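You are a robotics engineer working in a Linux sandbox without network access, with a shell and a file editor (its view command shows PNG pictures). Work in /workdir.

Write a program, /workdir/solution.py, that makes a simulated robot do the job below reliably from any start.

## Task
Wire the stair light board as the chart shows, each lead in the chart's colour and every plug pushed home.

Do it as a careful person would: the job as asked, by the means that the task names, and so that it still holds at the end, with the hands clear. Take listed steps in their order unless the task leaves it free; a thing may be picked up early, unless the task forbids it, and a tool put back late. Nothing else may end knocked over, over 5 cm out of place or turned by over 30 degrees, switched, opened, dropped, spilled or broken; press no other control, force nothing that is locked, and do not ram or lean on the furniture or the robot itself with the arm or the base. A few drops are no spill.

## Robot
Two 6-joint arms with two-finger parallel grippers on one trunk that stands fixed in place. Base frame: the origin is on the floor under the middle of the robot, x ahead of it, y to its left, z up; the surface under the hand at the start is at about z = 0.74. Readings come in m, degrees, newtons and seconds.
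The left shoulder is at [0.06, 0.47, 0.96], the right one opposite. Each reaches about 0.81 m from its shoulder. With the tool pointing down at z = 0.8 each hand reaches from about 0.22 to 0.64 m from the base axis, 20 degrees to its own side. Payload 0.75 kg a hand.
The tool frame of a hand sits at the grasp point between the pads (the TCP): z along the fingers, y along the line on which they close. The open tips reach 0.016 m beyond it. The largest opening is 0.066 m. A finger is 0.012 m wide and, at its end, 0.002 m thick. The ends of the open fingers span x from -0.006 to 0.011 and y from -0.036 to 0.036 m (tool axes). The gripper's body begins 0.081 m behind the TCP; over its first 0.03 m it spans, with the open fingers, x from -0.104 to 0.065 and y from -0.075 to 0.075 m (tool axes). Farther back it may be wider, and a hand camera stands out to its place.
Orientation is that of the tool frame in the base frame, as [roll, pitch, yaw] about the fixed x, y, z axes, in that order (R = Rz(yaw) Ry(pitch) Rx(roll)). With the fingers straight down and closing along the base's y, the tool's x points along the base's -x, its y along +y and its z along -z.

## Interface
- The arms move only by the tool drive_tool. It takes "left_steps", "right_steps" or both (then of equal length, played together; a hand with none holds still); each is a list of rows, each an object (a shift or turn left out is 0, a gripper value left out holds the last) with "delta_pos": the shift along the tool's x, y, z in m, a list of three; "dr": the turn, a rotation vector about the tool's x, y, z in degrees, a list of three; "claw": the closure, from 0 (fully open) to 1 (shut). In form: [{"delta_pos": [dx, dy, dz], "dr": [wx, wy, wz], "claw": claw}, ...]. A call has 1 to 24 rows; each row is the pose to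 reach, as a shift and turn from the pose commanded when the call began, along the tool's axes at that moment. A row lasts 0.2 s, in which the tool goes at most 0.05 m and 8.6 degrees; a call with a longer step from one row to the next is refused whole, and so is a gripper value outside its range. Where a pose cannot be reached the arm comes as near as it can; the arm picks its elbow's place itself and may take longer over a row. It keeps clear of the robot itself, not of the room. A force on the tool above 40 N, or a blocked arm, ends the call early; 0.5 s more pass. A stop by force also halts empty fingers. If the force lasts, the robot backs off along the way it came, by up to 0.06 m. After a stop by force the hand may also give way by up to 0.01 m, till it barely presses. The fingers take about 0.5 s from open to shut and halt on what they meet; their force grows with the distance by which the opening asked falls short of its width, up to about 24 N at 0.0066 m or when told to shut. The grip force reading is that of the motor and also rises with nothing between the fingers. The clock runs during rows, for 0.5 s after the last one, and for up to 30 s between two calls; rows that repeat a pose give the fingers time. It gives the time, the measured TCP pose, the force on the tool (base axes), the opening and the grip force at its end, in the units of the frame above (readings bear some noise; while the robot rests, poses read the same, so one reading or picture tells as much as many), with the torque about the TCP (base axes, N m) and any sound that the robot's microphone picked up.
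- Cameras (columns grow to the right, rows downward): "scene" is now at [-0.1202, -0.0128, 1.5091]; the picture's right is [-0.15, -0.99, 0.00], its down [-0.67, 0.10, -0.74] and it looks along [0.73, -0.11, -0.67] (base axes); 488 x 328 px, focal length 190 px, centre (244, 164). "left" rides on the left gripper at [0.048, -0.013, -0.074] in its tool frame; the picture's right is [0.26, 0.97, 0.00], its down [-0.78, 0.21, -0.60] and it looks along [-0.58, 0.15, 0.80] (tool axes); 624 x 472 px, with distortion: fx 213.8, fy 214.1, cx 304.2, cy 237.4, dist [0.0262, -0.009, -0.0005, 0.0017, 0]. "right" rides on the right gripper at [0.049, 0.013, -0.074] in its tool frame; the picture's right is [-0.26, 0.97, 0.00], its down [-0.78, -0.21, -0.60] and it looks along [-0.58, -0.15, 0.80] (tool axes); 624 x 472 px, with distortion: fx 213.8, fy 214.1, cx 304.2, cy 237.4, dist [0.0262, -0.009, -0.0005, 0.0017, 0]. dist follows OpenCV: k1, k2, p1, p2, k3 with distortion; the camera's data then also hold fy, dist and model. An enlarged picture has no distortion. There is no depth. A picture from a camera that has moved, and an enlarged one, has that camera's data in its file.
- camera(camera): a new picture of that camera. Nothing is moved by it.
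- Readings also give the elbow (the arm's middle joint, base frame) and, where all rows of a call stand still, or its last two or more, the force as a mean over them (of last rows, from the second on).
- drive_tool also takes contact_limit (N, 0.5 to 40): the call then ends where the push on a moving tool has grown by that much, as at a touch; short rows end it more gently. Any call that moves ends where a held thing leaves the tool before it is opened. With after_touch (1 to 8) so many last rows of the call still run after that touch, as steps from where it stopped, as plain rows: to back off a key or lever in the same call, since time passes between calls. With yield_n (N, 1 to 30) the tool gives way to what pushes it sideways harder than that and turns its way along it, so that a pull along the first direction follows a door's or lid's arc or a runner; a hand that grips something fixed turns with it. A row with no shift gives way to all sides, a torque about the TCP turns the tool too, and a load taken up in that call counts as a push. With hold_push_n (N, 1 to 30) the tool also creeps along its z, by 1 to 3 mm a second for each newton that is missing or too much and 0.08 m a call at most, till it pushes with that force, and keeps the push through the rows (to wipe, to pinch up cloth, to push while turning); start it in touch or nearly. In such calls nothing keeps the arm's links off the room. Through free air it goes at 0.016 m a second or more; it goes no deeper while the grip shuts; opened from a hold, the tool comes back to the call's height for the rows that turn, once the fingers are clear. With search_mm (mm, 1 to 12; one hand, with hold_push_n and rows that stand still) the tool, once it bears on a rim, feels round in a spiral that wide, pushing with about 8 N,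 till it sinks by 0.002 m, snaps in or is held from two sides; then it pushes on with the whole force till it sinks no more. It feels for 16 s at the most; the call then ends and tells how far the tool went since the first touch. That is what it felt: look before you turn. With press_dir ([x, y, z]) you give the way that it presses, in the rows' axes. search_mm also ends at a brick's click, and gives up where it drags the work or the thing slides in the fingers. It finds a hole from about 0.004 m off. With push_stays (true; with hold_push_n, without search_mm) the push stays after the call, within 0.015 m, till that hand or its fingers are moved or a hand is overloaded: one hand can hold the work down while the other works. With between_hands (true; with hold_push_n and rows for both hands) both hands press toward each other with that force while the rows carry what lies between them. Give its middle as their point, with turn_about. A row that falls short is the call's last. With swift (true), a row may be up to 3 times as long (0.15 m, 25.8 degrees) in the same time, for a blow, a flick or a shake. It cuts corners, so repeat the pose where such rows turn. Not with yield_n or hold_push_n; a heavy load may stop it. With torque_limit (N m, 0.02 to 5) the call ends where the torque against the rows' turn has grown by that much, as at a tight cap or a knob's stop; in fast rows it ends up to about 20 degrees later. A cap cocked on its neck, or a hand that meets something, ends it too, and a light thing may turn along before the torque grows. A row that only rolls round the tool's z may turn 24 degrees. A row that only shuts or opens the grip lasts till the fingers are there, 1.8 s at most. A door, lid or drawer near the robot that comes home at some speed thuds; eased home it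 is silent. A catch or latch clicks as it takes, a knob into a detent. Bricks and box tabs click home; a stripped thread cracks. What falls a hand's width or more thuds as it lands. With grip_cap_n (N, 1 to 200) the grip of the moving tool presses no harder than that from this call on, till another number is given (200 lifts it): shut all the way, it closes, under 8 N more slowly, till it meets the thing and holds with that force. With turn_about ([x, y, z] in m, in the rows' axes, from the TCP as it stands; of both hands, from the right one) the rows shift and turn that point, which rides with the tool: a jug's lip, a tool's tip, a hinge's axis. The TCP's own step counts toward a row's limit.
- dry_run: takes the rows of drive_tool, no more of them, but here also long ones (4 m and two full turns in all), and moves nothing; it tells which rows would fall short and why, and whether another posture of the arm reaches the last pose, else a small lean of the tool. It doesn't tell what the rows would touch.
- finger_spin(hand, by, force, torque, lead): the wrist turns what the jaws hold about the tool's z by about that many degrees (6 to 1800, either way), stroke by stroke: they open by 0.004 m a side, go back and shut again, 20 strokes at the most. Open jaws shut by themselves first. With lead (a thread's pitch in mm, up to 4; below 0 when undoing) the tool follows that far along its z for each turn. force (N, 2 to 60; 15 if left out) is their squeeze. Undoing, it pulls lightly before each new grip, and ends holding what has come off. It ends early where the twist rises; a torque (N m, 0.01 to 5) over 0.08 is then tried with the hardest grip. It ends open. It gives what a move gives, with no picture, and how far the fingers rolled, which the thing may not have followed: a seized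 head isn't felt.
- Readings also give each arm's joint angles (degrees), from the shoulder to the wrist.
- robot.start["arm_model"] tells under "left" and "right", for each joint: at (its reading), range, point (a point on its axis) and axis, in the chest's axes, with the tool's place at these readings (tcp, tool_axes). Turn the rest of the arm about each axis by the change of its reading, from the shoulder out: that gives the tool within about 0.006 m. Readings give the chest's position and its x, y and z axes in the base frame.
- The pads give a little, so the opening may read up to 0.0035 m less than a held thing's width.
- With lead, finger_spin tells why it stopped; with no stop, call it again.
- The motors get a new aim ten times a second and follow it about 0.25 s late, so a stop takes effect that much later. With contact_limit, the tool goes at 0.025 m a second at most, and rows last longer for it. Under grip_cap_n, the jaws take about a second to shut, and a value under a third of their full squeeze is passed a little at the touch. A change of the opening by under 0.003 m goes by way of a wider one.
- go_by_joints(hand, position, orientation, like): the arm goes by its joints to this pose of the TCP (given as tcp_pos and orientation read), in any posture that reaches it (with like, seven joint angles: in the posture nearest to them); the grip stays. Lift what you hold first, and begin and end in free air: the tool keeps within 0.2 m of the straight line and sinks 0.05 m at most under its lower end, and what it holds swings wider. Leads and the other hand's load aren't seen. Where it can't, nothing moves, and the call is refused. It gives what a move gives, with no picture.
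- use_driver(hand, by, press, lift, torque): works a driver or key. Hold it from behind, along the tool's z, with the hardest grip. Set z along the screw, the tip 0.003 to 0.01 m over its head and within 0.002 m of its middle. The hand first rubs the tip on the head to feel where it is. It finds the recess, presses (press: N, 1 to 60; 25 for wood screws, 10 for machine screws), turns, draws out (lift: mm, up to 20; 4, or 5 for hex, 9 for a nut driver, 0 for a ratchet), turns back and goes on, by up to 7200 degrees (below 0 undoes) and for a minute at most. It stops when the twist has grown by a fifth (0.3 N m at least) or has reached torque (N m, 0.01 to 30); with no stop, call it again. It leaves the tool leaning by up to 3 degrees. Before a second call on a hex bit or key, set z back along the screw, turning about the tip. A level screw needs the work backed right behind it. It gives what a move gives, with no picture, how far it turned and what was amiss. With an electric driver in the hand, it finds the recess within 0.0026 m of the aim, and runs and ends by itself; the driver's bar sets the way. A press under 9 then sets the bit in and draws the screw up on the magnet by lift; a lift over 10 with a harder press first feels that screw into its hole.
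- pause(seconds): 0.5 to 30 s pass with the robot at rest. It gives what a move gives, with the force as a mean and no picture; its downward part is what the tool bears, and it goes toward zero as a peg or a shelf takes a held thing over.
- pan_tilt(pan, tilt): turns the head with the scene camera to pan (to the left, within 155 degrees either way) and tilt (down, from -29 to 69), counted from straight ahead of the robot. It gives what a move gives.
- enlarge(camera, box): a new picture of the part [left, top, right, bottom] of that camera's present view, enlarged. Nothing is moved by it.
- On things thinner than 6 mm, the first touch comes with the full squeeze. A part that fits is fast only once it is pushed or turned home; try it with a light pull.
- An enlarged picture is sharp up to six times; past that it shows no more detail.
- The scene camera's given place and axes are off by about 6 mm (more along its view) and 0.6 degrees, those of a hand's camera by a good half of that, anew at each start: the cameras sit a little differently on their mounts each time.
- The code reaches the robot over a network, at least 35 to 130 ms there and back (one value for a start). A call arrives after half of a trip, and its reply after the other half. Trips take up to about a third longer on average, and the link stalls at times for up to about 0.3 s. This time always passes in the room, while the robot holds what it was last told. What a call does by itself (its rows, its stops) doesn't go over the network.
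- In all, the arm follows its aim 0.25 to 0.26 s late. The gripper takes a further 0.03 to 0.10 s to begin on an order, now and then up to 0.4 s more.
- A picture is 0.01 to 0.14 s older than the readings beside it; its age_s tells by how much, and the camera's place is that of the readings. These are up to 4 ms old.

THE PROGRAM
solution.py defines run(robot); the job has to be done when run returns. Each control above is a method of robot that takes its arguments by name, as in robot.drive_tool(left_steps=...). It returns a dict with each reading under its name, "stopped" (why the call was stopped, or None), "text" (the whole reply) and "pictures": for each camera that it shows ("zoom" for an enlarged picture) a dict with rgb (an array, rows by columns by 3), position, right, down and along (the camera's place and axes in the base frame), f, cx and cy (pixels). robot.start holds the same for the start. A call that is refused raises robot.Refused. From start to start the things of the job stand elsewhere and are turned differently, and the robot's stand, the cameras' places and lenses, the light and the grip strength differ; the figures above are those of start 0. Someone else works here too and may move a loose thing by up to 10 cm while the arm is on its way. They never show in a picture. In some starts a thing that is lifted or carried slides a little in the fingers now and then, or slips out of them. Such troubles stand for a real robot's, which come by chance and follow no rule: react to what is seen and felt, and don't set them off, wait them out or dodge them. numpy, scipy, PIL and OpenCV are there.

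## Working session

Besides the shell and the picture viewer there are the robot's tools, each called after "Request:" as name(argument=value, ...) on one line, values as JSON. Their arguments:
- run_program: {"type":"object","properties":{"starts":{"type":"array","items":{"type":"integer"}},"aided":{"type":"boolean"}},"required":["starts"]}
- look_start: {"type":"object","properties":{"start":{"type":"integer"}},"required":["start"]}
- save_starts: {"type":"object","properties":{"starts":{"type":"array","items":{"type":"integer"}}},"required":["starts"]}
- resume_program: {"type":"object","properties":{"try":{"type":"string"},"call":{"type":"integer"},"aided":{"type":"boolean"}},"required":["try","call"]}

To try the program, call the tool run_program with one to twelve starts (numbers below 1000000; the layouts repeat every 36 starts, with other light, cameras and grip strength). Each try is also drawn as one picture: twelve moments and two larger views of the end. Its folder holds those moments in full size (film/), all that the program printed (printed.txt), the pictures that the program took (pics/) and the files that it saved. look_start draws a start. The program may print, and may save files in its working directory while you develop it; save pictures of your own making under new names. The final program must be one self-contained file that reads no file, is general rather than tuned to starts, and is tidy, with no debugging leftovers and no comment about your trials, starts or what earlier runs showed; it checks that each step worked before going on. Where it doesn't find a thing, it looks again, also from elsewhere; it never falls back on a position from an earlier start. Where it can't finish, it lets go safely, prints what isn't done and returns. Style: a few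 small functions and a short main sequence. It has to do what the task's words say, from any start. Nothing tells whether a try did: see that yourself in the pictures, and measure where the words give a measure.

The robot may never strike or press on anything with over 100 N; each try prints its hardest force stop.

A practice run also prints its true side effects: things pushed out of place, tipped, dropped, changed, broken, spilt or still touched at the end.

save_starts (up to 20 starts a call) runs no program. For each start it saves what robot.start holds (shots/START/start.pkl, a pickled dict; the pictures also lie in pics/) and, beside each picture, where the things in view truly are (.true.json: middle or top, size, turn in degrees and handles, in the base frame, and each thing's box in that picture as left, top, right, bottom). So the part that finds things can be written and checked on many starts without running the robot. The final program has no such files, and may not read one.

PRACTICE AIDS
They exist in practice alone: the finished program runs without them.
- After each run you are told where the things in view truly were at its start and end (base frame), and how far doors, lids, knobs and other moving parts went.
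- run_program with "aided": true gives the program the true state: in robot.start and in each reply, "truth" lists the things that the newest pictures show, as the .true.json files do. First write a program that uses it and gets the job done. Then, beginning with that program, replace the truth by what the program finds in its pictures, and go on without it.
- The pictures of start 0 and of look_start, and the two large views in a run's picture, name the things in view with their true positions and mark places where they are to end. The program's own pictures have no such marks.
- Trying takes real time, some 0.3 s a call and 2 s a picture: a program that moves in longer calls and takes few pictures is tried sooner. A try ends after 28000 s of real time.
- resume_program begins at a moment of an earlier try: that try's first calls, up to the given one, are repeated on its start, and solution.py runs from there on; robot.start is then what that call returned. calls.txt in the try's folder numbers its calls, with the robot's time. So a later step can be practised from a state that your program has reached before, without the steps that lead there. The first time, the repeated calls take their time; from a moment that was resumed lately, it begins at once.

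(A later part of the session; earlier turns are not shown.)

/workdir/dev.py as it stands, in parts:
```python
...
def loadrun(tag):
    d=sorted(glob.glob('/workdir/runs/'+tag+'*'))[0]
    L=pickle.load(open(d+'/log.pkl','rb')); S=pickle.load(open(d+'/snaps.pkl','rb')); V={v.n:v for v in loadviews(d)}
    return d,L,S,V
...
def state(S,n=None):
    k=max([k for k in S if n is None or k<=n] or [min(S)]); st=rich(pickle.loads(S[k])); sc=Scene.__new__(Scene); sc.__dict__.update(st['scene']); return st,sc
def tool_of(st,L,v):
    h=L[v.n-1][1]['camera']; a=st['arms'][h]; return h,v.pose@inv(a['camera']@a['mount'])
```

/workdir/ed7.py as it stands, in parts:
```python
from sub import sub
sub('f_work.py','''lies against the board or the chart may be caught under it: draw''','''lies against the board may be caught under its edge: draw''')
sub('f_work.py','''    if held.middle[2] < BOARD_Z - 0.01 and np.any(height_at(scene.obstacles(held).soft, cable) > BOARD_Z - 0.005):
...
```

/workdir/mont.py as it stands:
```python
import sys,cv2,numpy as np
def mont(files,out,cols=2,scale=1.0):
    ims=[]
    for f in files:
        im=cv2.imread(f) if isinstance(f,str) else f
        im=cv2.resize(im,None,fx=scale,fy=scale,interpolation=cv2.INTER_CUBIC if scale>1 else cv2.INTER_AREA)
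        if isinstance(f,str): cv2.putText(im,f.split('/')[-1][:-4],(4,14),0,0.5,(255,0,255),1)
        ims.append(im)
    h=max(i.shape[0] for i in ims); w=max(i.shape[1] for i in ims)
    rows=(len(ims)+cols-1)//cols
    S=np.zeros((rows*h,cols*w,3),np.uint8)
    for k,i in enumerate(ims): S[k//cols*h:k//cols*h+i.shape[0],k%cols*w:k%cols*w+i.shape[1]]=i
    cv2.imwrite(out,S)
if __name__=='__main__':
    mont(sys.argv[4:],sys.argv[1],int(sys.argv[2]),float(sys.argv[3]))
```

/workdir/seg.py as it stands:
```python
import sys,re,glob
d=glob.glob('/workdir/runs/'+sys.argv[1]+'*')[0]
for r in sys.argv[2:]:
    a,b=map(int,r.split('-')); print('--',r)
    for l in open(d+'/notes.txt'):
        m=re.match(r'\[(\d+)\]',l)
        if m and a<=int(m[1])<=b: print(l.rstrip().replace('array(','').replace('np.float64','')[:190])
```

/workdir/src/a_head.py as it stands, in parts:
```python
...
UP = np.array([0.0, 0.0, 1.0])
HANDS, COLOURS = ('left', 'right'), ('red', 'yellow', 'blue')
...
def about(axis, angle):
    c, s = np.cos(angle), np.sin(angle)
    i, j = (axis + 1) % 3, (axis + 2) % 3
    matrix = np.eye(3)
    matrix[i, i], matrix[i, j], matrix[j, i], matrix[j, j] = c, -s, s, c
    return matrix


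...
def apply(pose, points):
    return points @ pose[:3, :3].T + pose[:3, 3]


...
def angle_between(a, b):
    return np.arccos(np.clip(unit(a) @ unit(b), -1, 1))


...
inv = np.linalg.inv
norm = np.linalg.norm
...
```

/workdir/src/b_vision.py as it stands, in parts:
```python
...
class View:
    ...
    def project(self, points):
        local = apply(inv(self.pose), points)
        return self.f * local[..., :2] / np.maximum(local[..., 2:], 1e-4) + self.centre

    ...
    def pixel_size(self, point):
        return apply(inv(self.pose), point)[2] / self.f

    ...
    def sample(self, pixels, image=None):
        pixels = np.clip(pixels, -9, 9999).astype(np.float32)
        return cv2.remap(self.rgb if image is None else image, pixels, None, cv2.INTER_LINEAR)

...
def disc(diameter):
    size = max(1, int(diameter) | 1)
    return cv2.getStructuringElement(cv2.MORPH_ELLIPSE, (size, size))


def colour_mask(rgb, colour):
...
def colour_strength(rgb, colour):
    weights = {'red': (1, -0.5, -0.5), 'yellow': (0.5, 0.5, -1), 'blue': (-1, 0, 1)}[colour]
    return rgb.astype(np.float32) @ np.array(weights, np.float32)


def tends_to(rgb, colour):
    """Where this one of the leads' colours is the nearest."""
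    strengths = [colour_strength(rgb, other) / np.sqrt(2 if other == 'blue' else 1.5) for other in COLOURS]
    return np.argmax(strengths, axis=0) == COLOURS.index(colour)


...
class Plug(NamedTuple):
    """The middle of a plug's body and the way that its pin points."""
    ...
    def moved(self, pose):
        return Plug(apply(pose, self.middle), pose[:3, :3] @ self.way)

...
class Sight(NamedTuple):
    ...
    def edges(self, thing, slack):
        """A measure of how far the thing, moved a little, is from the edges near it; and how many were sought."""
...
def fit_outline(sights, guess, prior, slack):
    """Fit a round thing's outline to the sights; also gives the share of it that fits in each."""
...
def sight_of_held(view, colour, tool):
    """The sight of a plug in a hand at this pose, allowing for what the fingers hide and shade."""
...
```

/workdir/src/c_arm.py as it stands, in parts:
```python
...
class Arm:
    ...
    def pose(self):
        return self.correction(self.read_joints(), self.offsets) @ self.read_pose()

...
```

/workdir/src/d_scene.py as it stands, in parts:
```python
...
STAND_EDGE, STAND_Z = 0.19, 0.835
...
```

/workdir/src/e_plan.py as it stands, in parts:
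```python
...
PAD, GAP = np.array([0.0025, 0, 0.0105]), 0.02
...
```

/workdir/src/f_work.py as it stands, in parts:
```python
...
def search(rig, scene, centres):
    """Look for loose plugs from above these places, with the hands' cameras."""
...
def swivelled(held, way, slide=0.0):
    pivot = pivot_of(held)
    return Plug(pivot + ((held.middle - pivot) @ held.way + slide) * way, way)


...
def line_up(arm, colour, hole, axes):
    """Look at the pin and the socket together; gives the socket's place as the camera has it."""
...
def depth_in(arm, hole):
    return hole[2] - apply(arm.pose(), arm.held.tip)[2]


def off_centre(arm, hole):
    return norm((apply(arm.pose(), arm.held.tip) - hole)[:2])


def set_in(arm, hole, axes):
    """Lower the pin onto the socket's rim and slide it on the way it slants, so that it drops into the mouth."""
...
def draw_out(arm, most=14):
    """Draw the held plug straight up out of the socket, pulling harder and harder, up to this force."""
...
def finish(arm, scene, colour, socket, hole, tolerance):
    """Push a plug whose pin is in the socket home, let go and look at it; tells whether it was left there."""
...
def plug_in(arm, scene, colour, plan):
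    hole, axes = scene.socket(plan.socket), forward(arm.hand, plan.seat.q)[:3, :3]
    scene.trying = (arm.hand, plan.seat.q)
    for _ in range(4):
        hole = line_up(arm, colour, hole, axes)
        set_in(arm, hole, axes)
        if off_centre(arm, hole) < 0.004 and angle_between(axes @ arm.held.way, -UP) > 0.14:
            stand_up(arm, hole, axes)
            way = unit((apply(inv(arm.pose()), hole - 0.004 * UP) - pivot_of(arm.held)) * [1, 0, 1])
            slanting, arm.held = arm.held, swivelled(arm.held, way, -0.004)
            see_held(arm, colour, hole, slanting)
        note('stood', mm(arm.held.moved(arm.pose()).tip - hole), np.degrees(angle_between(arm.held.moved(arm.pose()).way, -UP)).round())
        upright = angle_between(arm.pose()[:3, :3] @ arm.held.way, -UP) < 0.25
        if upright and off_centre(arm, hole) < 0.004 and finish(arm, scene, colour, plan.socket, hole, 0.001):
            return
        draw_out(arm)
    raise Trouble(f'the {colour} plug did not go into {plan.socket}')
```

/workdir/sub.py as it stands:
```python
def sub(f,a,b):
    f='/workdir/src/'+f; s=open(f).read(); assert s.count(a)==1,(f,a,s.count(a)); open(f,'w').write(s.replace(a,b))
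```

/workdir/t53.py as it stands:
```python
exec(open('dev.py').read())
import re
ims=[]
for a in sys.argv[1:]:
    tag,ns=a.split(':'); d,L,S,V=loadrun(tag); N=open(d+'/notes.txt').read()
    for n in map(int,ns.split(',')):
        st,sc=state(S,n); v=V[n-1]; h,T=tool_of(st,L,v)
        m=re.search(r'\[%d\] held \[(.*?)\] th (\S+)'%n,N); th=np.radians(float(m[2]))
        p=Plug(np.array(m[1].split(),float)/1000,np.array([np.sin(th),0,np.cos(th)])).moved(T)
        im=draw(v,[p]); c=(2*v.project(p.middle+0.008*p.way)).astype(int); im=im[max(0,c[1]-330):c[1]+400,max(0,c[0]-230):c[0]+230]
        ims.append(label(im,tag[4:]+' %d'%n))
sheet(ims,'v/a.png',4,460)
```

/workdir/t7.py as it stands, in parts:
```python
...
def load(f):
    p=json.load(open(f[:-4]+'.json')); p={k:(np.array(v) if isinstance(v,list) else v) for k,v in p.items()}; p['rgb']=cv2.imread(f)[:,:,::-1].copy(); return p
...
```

View /workdir/v/a.png

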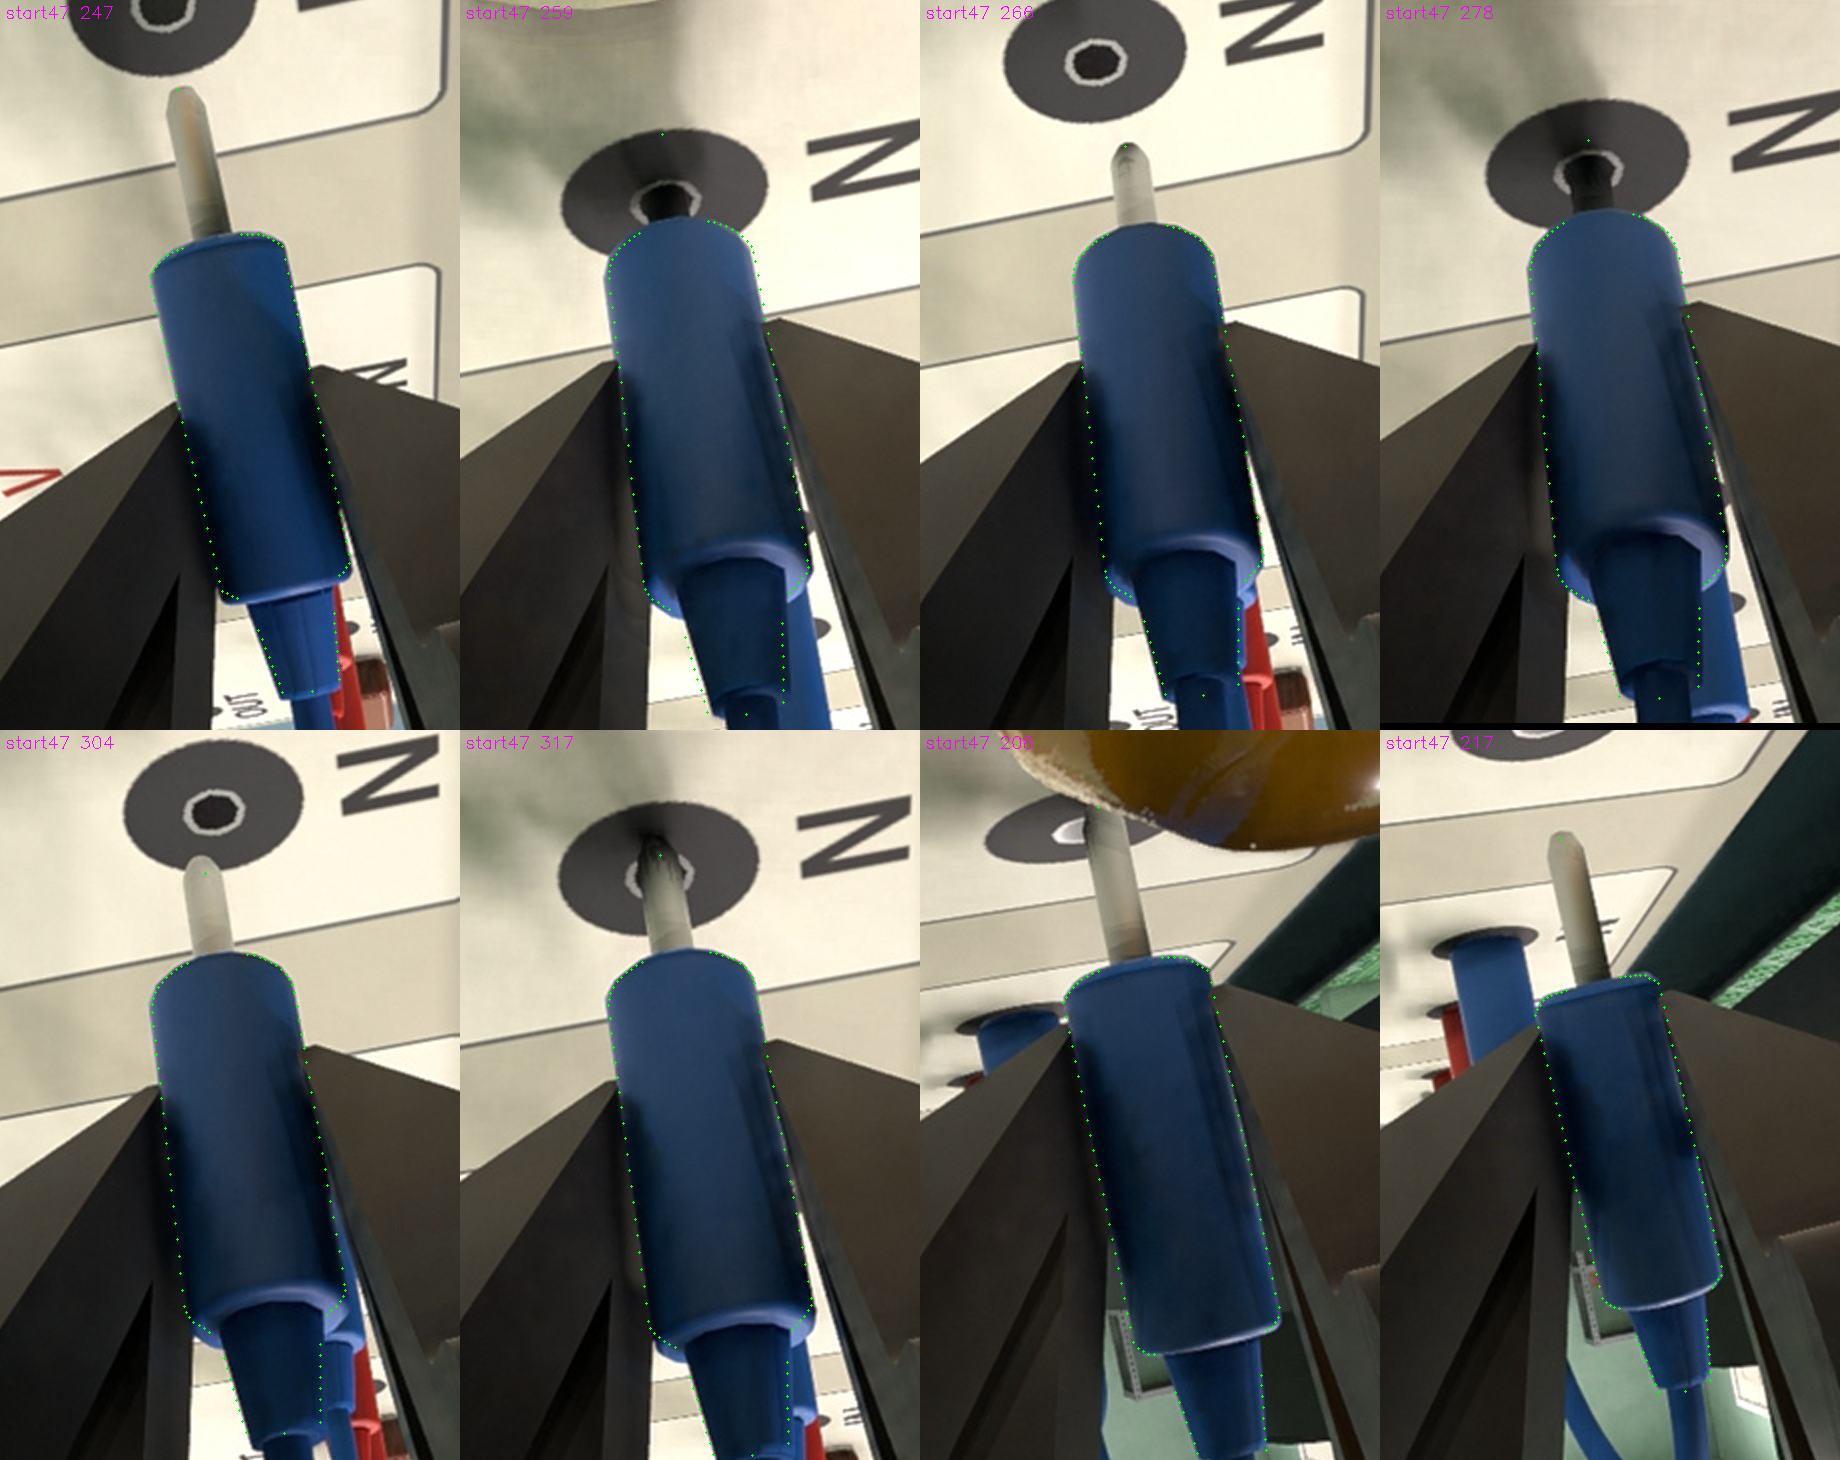

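```bash
cd /workdir; python3 t53.py 034_start47:397,412,445,537,553 034_start55:562,577,592 034_start58:83,349 ; python3 seg.py 034_start55 540-612 | grep -E "PLAN|side|stood|pushed|socket|set in" | cut -c1-130;  python3 seg.py 034_start58 60-88 325-350| grep -E "PLAN|side|held|stood|pushed|socket|set in" | cut -c1-130
```

```text
[542] PLAN 4.0 right [ 0.448 -0.129  0.746] th90 g8 (1.1) -> lamp L b50 sw15 (1.1)
[554] side [ 5.4 -1.8 12.7] th 57 piv [ 3.6 -0.3] [0.97 0.62] 1.0 [-0.8  2.2  1.2]
[554] socket [-0.6  0.8  0.4] tip [ 2.5  0.4 10.2]
[556] set in [ 0.8  1.8 -1.3] TRUE d[-4.  1.  1.] z0.801 tilt 10/7
[557] set in [ 1.   1.7 -1.5] TRUE d[-4.  1.  1.] z0.801 tilt 10/7
[558] set in [ 0.9  1.4 -1.6] TRUE d[-4.  2.  1.] z0.801 tilt 9/7
[558] stood [ 0.9  1.4 -1.6] 7.0
[562] side [ 5.4 -1.7 12.5] th 58 piv [ 3.5 -0.1] [1.   0.86] 0.97 [-0.3  1.2  1. ]
[562] pushed False 1.8
[568] side [ 5.3 -1.7 12.9] th 57 piv [ 3.6 -0.4] [1.  0.7] 1.0 [-0.6  1.6  0.9]
[568] socket [0.1 0.1 0.1] tip [ 2.6  0.4 14.1]
[571] set in [ 1.   1.8 -1.3] TRUE d[-4.  2.  1.] z0.801 tilt 10/7
[572] set in [ 1.6  1.7 -2.2] TRUE d[-4.  1.  2.] z0.800 tilt 9/7
[573] set in [ 1.5  1.5 -2.2] TRUE d[-4.  2.  0.] z0.801 tilt 9/7
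[573] stood [ 1.5  1.5 -2.2] 7.0
[577] side [ 5.4 -1.7 12.5] th 58 piv [ 3.5 -0.1] [0.97 0.83] 1.0 [-0.3  1.1  1. ]
[577] pushed False 1.8
[583] side [ 5.3 -1.9 13. ] th 55 piv [ 3.7 -0.4] [0.94 0.76] 1.0 [-0.4  1.2  0.9]
[583] socket [ 0.2 -0.1  0.1] tip [ 1.5  0.6 11.9]
[586] set in [ 1.4  1.6 -1.4] TRUE d[-3.  2.  2.] z0.801 tilt 8/5
[587] set in [ 2.3  1.6 -1.8] TRUE d[-4.  1.  1.] z0.801 tilt 8/5
[588] set in [ 1.3  1.2 -1.9] TRUE d[-3.  2.  1.] z0.801 tilt 8/5
[588] stood [ 1.3  1.2 -1.9] 5.0
[592] side [ 5.2 -1.7 12.7] th 55 piv [ 3.5 -0.3] [0.97 0.84] 0.98 [-0.5  1.   0.7]
[592] pushed False 2.8
[598] side [ 5.1 -1.8 13. ] th 54 piv [ 3.6 -0.5] [1.   0.66] 1.0 [-0.6  1.1  0.6]
[598] socket [-0.2  0.2 -0.2] tip [ 0.9  0.1 11.7]
[601] set in [ 1.6  1.8 -1.8] TRUE d[-3.  2.  1.] z0.801 tilt 6/3
[602] set in [ 1.8  2.  -2.1] TRUE d[-3.  1.  2.] z0.800 tilt 6/3
[603] set in [ 1.5  1.1 -2. ] TRUE d[-4.  1.  2.] z0.800 tilt 4/3
[603] stood [ 1.5  1.1 -2. ] 3.0
[609] pushed True 14.2
[60] hang ([[[  54.,   -1., -195.])]], 'mate side', (41.9), 'trail', (-71.0))
[64] side [ 7.3  0.4 12.9] th 81 piv [ 5.2 -1.6] [0.84 0.86] 1.0 [-2.  -2.8  1.4]
[64] held [ 7.4  0.4 12.9] th 80 piv [ 5.2 -1.5] [0.84] TRUE d[-4. -1. -0.] z0.809 tilt 27/26
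[64] socket [-1.4 -2.2  0.8] tip [2.8 4.8 9.3]
[69] set in [-0.2 -1.7 -0.4] TRUE d[-3. -0. -1.] z0.800 tilt 26/25
[70] set in [ 0.5 -2.4 -0.4] TRUE d[-3. -1. -1.] z0.800 tilt 26/25
[71] set in [ 0.6 -2.2 -0.5] TRUE d[-2. -1. -1.] z0.800 tilt 26/24
[79] side [-2.8  0.4 10. ] th 63 piv [-4.9 -1.9] [0.87 0.72] 0.97 [-0.2  0.1  0.8]
[79] held [-2.9  0.5 10.4] th 63 piv [-4.9 -2.3] [0.87] TRUE d[-3. -1. -0.] z0.802 tilt 8/8
[79] stood [-2.   1.4 -0.2] 8.0
[83] side [-2.5  0.8  9.8] th 62 piv [-4.8 -1.7] [0.3  0.86] 0.97 [-0.1 -0.   0.2]
[83] side [-2.8  0.3 10.1] th 65 piv [-5.  -1.9] [0.65 0.7 ] 0.97 [-0.1 -0.   0.2]
[83] held [-2.8  0.4  9.9] th 70 piv [-5.2 -1.3] [0.75] TRUE d[-3. -1. -1.] z0.802 tilt 4/9
[83] pushed False 0.3
[88] side [-2.8  0.3  9.9] th 64 piv [-5.  -1.8] [0.77 0.73] 1.0 [-0.1 -0.1  0.5]
[88] held [-3.   0.4 10.3] th 63 piv [-5.  -2.3] [0.81] TRUE d[-2. -1. -0.] z0.811 tilt 9/9
[88] socket [ 1.4  1.6 -0.3] tip [-1.4 -2.   9.6]
[329] hang ([[[  56.,    9., -197.])]], 'mate side', (-40.4), 'trail', (76.0))
[333] side [10.1  1.2 16.8] th 72 piv [ 9.2 -3.7] [0.94 0.84] 1.0 [ 2.9 -3.  -1.7]
[333] held [ 9.9  1.1 17.5] th 71 piv [ 9.3 -4.2] [0.92] TRUE d[ 0. -3. -3.] z0.808 tilt 26/26
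[333] socket [ 2.3 -3.  -2. ] tip [-2.4  0.3  8.2]
[335] set in [ 1.6  3.  -1.1] TRUE d[-2.  1. -3.] z0.799 tilt 29/26
[336] set in [ 1.9  3.  -1.2] TRUE d[-2.  1. -3.] z0.799 tilt 29/25
[337] set in [ 1.3  3.  -1.4] TRUE d[-2.  1. -4.] z0.799 tilt 28/25
[345] side [ 3.8  1.3 15.6] th 48 piv [ 4.3 -2.9] [0.84 0.79] 0.98 [-0.5  2.7  0.1]
[345] held [ 3.7  1.2 15.8] th 47 piv [ 4.5 -3.1] [0.82] TRUE d[-2. -1. -3.] z0.802 tilt 3/3
[345] stood [-1.4 -0.6 -0.2] 3.0
[349] side [ 3.8  1.3 15.3] th 50 piv [ 4.  -2.8] [0.83 0.78] 0.95 [-0.2  2.6  0.2]
[349] held [ 3.8  1.2 15.4] th 50 piv [ 4.1 -3. ] [0.85] TRUE d[-2. -0. -3.] z0.802 tilt 3/3
[349] pushed False 0.6
```

View /workdir/v/a.png

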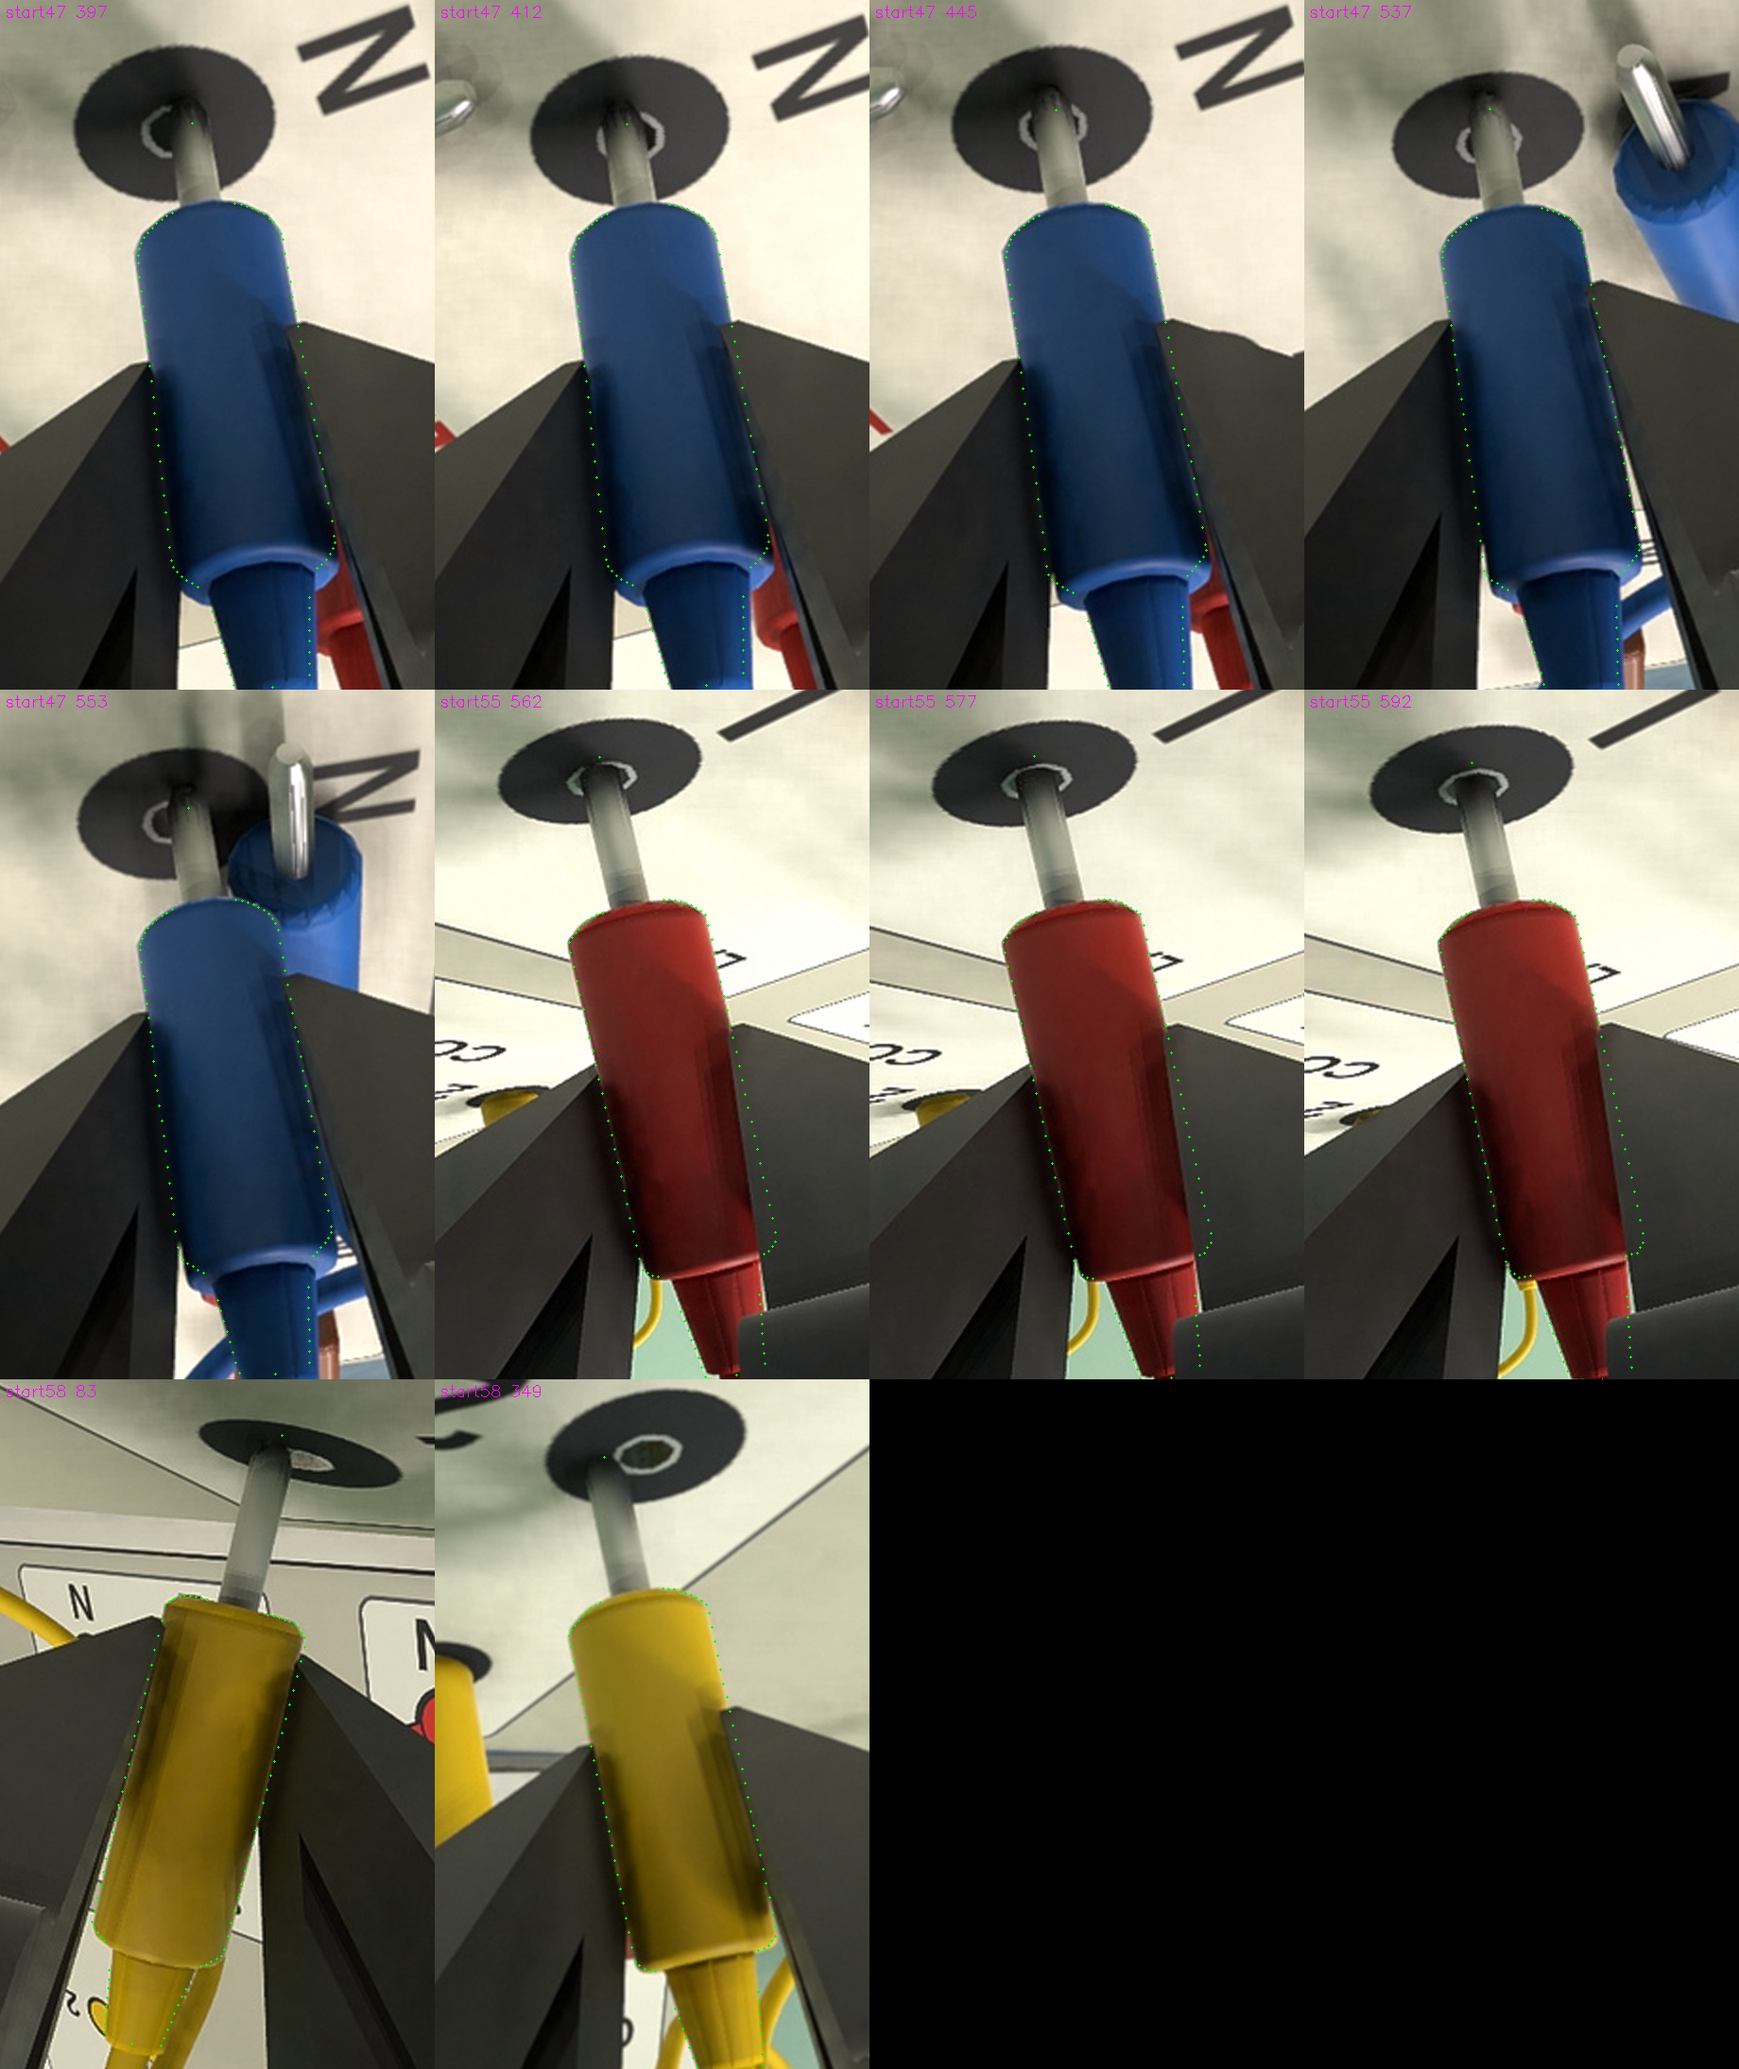

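```bash
cd /workdir; grep -l search_mm runs/*/solution.py | head; grep -l search_mm old/*/* old/*.py 2>/dev/null | head -3; for d in $(grep -l search_mm runs/*/solution.py | head -12); do dd=$(dirname $d); python3 - <<E
import pickle
try:
    L=pickle.load(open('$dd/log.pkl','rb'))
    for i,l in enumerate(L):
        if 'search_mm' in l[1]: print('$dd',i+1,{k:v for k,v in l[1].items() if 'steps' not in k},[x for x in l[2]['text'].split('\n') if not x.startswith(('left_','right_','chest','head','time','left j','right j'))])
except Exception as e: print('$dd',e)
E
done
```

```text
(no output)
```

```bash
cd /workdir; cat > t63.py <<'E'
exec(open('dev.py').read())
import re
for a in sys.argv[1:]:
    tag,ns=a.split(':'); d,L,S,V=loadrun(tag); N=open(d+'/notes.txt').read()
    for n in map(int,ns.split(',')):
        st,sc=state(S,n); v=V[n-1]; h,T=tool_of(st,L,v)
        m=re.search(r'\[%d\] held \[(.*?)\] th (\S+)'%n,N); th=np.radians(float(m[2]))
        p=Plug(np.array(m[1].split(),float)/1000,np.array([np.sin(th),0,np.cos(th)]))
        col=[c for c in COLOURS if colour_mask(v.sample(v.project(p.moved(T).middle)[None,None]),c)[0,0]]
        s=sight_of_held(v,col[0] if col else 'blue',T); out=[]
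        for dth in (-8,-4,0,4,8,12,16):
            g=swivelled(p,about(1,np.radians(dth))@p.way)
            def prior(fit):
                hh=fit.moved(inv(T)); return [hh.middle[1]/0.003,hh.way[1]/0.02,np.cross(g.way,hh.way)[1]/0.003,np.cross(g.way,hh.middle-g.middle)[1]/0.002]
            f,sh=fit_outline([s],g.moved(T),prior,0.004); me,k=s.edges(f,0.0002); gp=me(f)
            hh=f.moved(inv(T))
            out.append('%d:%.2f/%.0f/%.1f'%(np.degrees(th)+dth,sh[0],(np.minimum(np.log1p(gp**2),3).sum()+3*(k-len(gp)))*100/k,1000*np.cross(hh.way,hh.middle-PAD)[1]))
        print(n,' '.join(out))
E
python3 t63.py 034_start47:247,259,266,278,304,317,397,412,445,537,553 034_start55:562,577,592; python3 seg.py 034_start47 365-400 | grep -vE "pull|push |set in" | cut -c1-120
```

```text
247 51:0.91/52/-0.6 55:1.00/32/-1.4 59:0.96/39/-2.2 63:0.80/89/-2.9 68:0.64/123/-3.8 72:0.63/133/-4.6 76:0.64/147/-4.4
259 20:0.84/72/0.3 24:0.88/64/-0.8 28:0.87/92/-2.1 32:0.76/104/-3.1 36:0.63/131/-3.9 40:0.70/144/-5.2 44:0.54/165/-5.3
266 19:0.82/81/1.7 23:0.81/87/0.3 27:0.88/90/-1.4 31:0.64/124/-1.7 35:0.70/143/-0.9 39:0.62/140/-3.7 43:0.61/143/-4.9
278 15:0.80/97/0.4 19:0.82/107/-0.9 23:0.72/117/-3.7 27:0.66/133/-3.0 31:0.53/153/-4.4 35:0.49/164/-4.9 39:0.55/195/-6.5
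304 19:0.95/74/2.4 23:0.88/70/1.0 27:0.95/48/-0.2 31:0.92/53/-1.1 35:0.90/64/-2.2 39:0.79/85/-2.9 43:0.73/104/-3.9
317 23:0.92/63/2.3 27:0.97/46/1.1 31:0.97/40/-0.0 35:0.97/51/-1.1 39:0.97/63/-1.7 43:0.84/79/-2.7 47:0.68/116/-2.9
397 19:0.79/105/1.1 23:0.88/65/-0.2 27:0.97/37/-1.6 31:0.97/39/-3.0 35:0.93/50/-4.1 39:0.89/64/-5.3 43:0.74/101/-6.2
412 19:0.85/104/0.4 23:0.90/55/-0.7 27:0.93/37/-2.1 31:0.97/40/-3.4 35:0.88/53/-4.6 39:0.82/79/-5.6 43:0.75/104/-5.9
445 24:0.93/66/0.1 28:0.97/44/-1.1 32:0.97/30/-2.3 36:0.97/38/-3.5 40:0.97/34/-4.6 44:0.85/78/-5.5 48:0.83/101/-6.4
537 25:0.91/81/0.2 29:0.94/54/-0.5 33:0.91/42/-1.6 37:0.91/56/-2.6 41:0.94/67/-3.5 45:0.82/106/-4.0 49:0.76/135/-5.1
553 23:0.72/102/-0.9 27:0.81/91/-2.0 31:0.86/84/-2.7 35:0.81/90/-4.2 39:0.81/128/-5.4 43:0.60/139/-5.4 47:0.66/177/-5.2
562 50:0.82/80/0.7 54:0.94/61/-0.4 58:0.97/37/-1.2 62:1.00/29/-2.3 66:0.90/56/-3.1 70:0.75/102/-3.8 74:0.67/110/-4.6
577 50:0.85/85/0.6 54:0.91/60/-0.4 58:1.00/32/-1.4 62:1.00/27/-2.4 66:0.88/57/-3.4 70:0.80/93/-4.2 74:0.74/100/-5.0
592 47:0.88/59/0.4 51:1.00/40/-0.6 55:1.00/25/-1.5 59:1.00/22/-2.5 63:0.89/53/-3.3 67:0.79/87/-4.3 71:0.75/102/-5.1
-- 365-400
[365] LANDED None
[365] LAY AGAIN 3.7 right [0.251 0.02  0.792] th30 g90 (0.8) -> supply N b30 sw15 (2.9) L[23. 27.]
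[368] standing [-0.1 -0.7] 0.63 0.81 gap -0.5 TRUE d[ -4. -45.  -1.] z0.789 tilt 0/2
[370] at grasp [-0.7 -0.3 -0.3]
[371] gripped 0.0107 [ 5.4  0.  15.3] th 30 piv [5.6 0.1]
[378] HEARD pop
[382] hang ([[]], 'mate side', (0.0), 'trail', (-84.0))
[386] held [ 4.1 -1.2 14.9] th 25 piv [ 4.6 -0.5] [0.97] TRUE d[ -5. -46.  26.] z0.789 tilt 0/4
[386] socket [ 0.1  0.3 -0.7] tip [ 1.4  2.  13. ]
[390] over [-2.1 -1.8  1.3] [ 1.   0.2 -0. ]
[393] stood [ 0.3  2.6 -0.4] 5.0
[397] held [ 3.8 -1.4 15.9] th 27 piv [ 5.4 -1.2] [0.93] TRUE d[ -6. -45.  12.] z0.789 tilt 0/1
[397] pushed False 1.2
```

```bash
cd /workdir; cat > t64.py <<'E'
import re,glob,sys,collections
C=collections.Counter(); rows=[]
for d in sorted(glob.glob('runs/'+sys.argv[1]+'_*')):
    N=open(d+'/notes.txt').read().split('\n'); sock=None; att=None; k=0
    for i,l in enumerate(N):
        m=re.search(r'(PLAN|LAY AGAIN) \S+ (left|right).*-> (.*?) b(\d+)',l)
        if m: sock=m[2][0]+' '+m[3]; k=0
        if re.match(r'\[\d+\] socket',l):
            n=l.split()[0]; side=[x for x in N[i-5:i] if x.startswith(n+' side')]
            ok=False
            for s in side:
                sh=[float(x) for x in re.findall(r'\[([^\[\]]*)\]',s)[3].split()]; ok|=min(sh)>.45 and sum(sh)>1.25
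            k+=1; att=dict(run=d[5:],n=n,sock=sock,side=ok,k=k,good=False); rows.append(att)
        m=re.search(r'pushed (True|False) (\S+)',l)
        if m and att and float(m[2])>7: att['good']=True
for side in (True,False):
    for first in (True,False):
        r=[x for x in rows if x['side']==side and (x['k']==1)==first]; print('side',side,'first',first,sum(x['good'] for x in r),'/',len(r))
print(collections.Counter(x['sock'] for x in rows if not x['side'] and x['k']==1))
print([(x['run'][4:],x['n'],x['sock'],x['side']) for x in rows if not x['good'] and x['k']==1])
E
python3 t64.py 034
```

```text
side True first True 117 / 120
side True first False 2 / 5
side False first True 17 / 22
side False first False 1 / 11
Counter({'r supply N': 9, 'r lamp N': 7, 'l fuse IN': 2, 'r lamp L': 1, 'l supply L': 1, 'r upstairs COM': 1, 'r supply L': 1})
[('start47', '[194]', 'r lamp N', False), ('start47', '[247]', 'r lamp N', False), ('start47', '[386]', 'r supply N', False), ('start47', '[479]', 'r supply N', False), ('start55', '[198]', 'r lamp N', False), ('start55', '[554]', 'r lamp L', True), ('start58', '[64]', 'l downstairs 1', True), ('start58', '[333]', 'r upstairs 2', True)]
```

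```bash
cd /workdir; python3 - <<'E'
from sub import sub
sub('f_work.py','''    scene.trying = (arm.hand, plan.seat.q)
    for _ in range(4):
        hole = line_up(arm, colour, hole, axes)
        set_in(arm, hole, axes)
        if off_centre(arm, hole) < 0.004 and angle_between(axes @ arm.held.way, -UP) > 0.14:
''','''    scene.trying, sunk = (arm.hand, plan.seat.q), 0
    for _ in range(4):
        hole = line_up(arm, colour, hole, axes)
        set_in(arm, hole - sunk * (plan.seat.across + UP), axes)
        if at_mouth(arm, hole) and angle_between(axes @ arm.held.way, -UP) > 0.08:
''')
sub('f_work.py','''        if upright and off_centre(arm, hole) < 0.004 and finish(arm, scene, colour, plan.socket, hole, 0.001):
            return
        draw_out(arm)
''','''        if upright and at_mouth(arm, hole) and finish(arm, scene, colour, plan.socket, hole, 0.001):
            return
        # A pin that is stopped by the rim but seems to be below it is that much nearer to the camera than it looks.
        sunk = np.clip(depth_in(arm, hole), 0, 0.0025)
        draw_out(arm)
''')
sub('f_work.py','''def off_centre(arm, hole):
    return norm((apply(arm.pose(), arm.held.tip) - hole)[:2])
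''','''def at_mouth(arm, hole):
    return norm((apply(arm.pose(), arm.held.tip) - hole)[:2]) < 0.004 or depth_in(arm, hole) > 0.0045
''')
E
cat > t65.py <<'E'
exec(open('dev.py').read())
def near_stand(views,board):
    points=np.stack(np.mgrid[STAND_EDGE-0.01:STAND_EDGE+0.04:0.002,board[1,3]-0.2:board[1,3]+0.2:0.002,0.78:0.88:0.002],-1)
    pixels=[view.project(points).reshape(len(points),-1,2) for view in views]
    out={}
    for colour in COLOURS:
        masks=[]
        for view in views:
            width=0.008/view.pixel_size(board[:3,3])
            ridges=cv2.morphologyEx(colour_strength(view.rgb,colour),cv2.MORPH_TOPHAT,disc(width))>30
            masks.append(colour_mask(view.rgb,colour)|(ridges&tends_to(view.rgb,colour)))
        f=np.all([view.sample(at,cv2.dilate(m,disc(3))) for view,at,m in zip(views,pixels,masks)],0).reshape(points.shape[:3])
        P=points[f]
        if len(P)>5: out[colour]=(len(P),round(np.percentile(P[:,0],2),3),P[P[:,0]<P[:,0].min()+0.025].mean(0).round(3))
    return out
for d in sorted(glob.glob('runs/02[46]*')+glob.glob('runs/03[034]*')):
    try: d,L,S,V=loadrun(d[5:]); st,sc=state(S)
    except Exception as e: continue
    if sc.board[0,3]>0.40: continue
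    ns=[n for n in sorted(V) if n-1 in V and L[n-1][1].get('camera')=='right' and L[n-2][1].get('camera')=='left' and L[n-3][1].get('camera')=='scene']
    if not ns: continue
    n=ns[-1]; T=[t for l in L[n-3:n] for t in l[2].get('truth') or [] if 'lead' in t['name'] and t['centre'][2]>0.79]
    tx={t['name'][:3]:min(min(c[0] for c in u['corners']) for u in T if u['name']==t['name']) for t in T}
    print(d[5:],round(sc.board[0,3],3),near_stand([V[n-1],V[n]],sc.board),{k:v for k,v in tx.items() if v<0.24})
E
python3 t65.py
```

```text
dir/runs/024_start19 0.351 {} {'red': 0.233}
dir/runs/026_start11 0.338 {'red': (211, np.float64(0.214), array([0.222, 0.121, 0.871])), 'yellow': (10, np.float64(0.23), array([ 0.23 , -0.104,  0.782]))} {'red': 0.22}
dir/runs/026_start14 0.387 {} {}
dir/runs/026_start20 0.322 {'red': (5565, np.float64(0.18), array([0.19 , 0.123, 0.846])), 'yellow': (581, np.float64(0.217), array([ 0.224, -0.109,  0.785])), 'blue': (459, np.float64(0.226), array([ 0.229, -0.03 ,  0.805]))} {'red': 0.185, 'blu': 0.233}
dir/runs/026_start27 0.34 {'red': (1104, np.float64(0.18), array([0.192, 0.028, 0.84 ]))} {'red': 0.171}
dir/runs/026_start9 0.39 {} {}
dir/runs/030_start15 0.382 {} {}
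dir/runs/030_start18 0.377 {} {}
dir/runs/030_start23 0.384 {'red': (182, np.float64(0.226), array([0.229, 0.095, 0.84 ]))} {'red': 0.225}
dir/runs/030_start32 0.372 {} {}
dir/runs/033_start56 0.322 {'red': (3336, np.float64(0.214), array([0.228, 0.111, 0.816])), 'yellow': (608, np.float64(0.216), array([ 0.225, -0.102,  0.789])), 'blue': (542, np.float64(0.206), array([ 0.22 , -0.028,  0.813]))} {'red': 0.21, 'blu': 0.217}
dir/runs/033_start68 0.372 {'blue': (320, np.float64(0.206), array([ 0.219, -0.029,  0.812]))} {'blu': 0.217}
dir/runs/034_start45 0.393 {'red': (42, np.float64(0.228), array([ 0.229, -0.021,  0.833]))} {'red': 0.237}
dir/runs/034_start47 0.339 {} {}
dir/runs/034_start52 0.322 {'red': (3940, np.float64(0.222), array([0.227, 0.016, 0.8  ]))} {'red': 0.229, 'blu': 0.236}
dir/runs/034_start55 0.349 {} {}
dir/runs/034_start58 0.382 {'red': (193, np.float64(0.226), array([0.228, 0.005, 0.851]))} {'red': 0.23}
dir/runs/034_start63 0.34 {'red': (1291, np.float64(0.182), array([0.193, 0.026, 0.822]))} {'red': 0.177}
```

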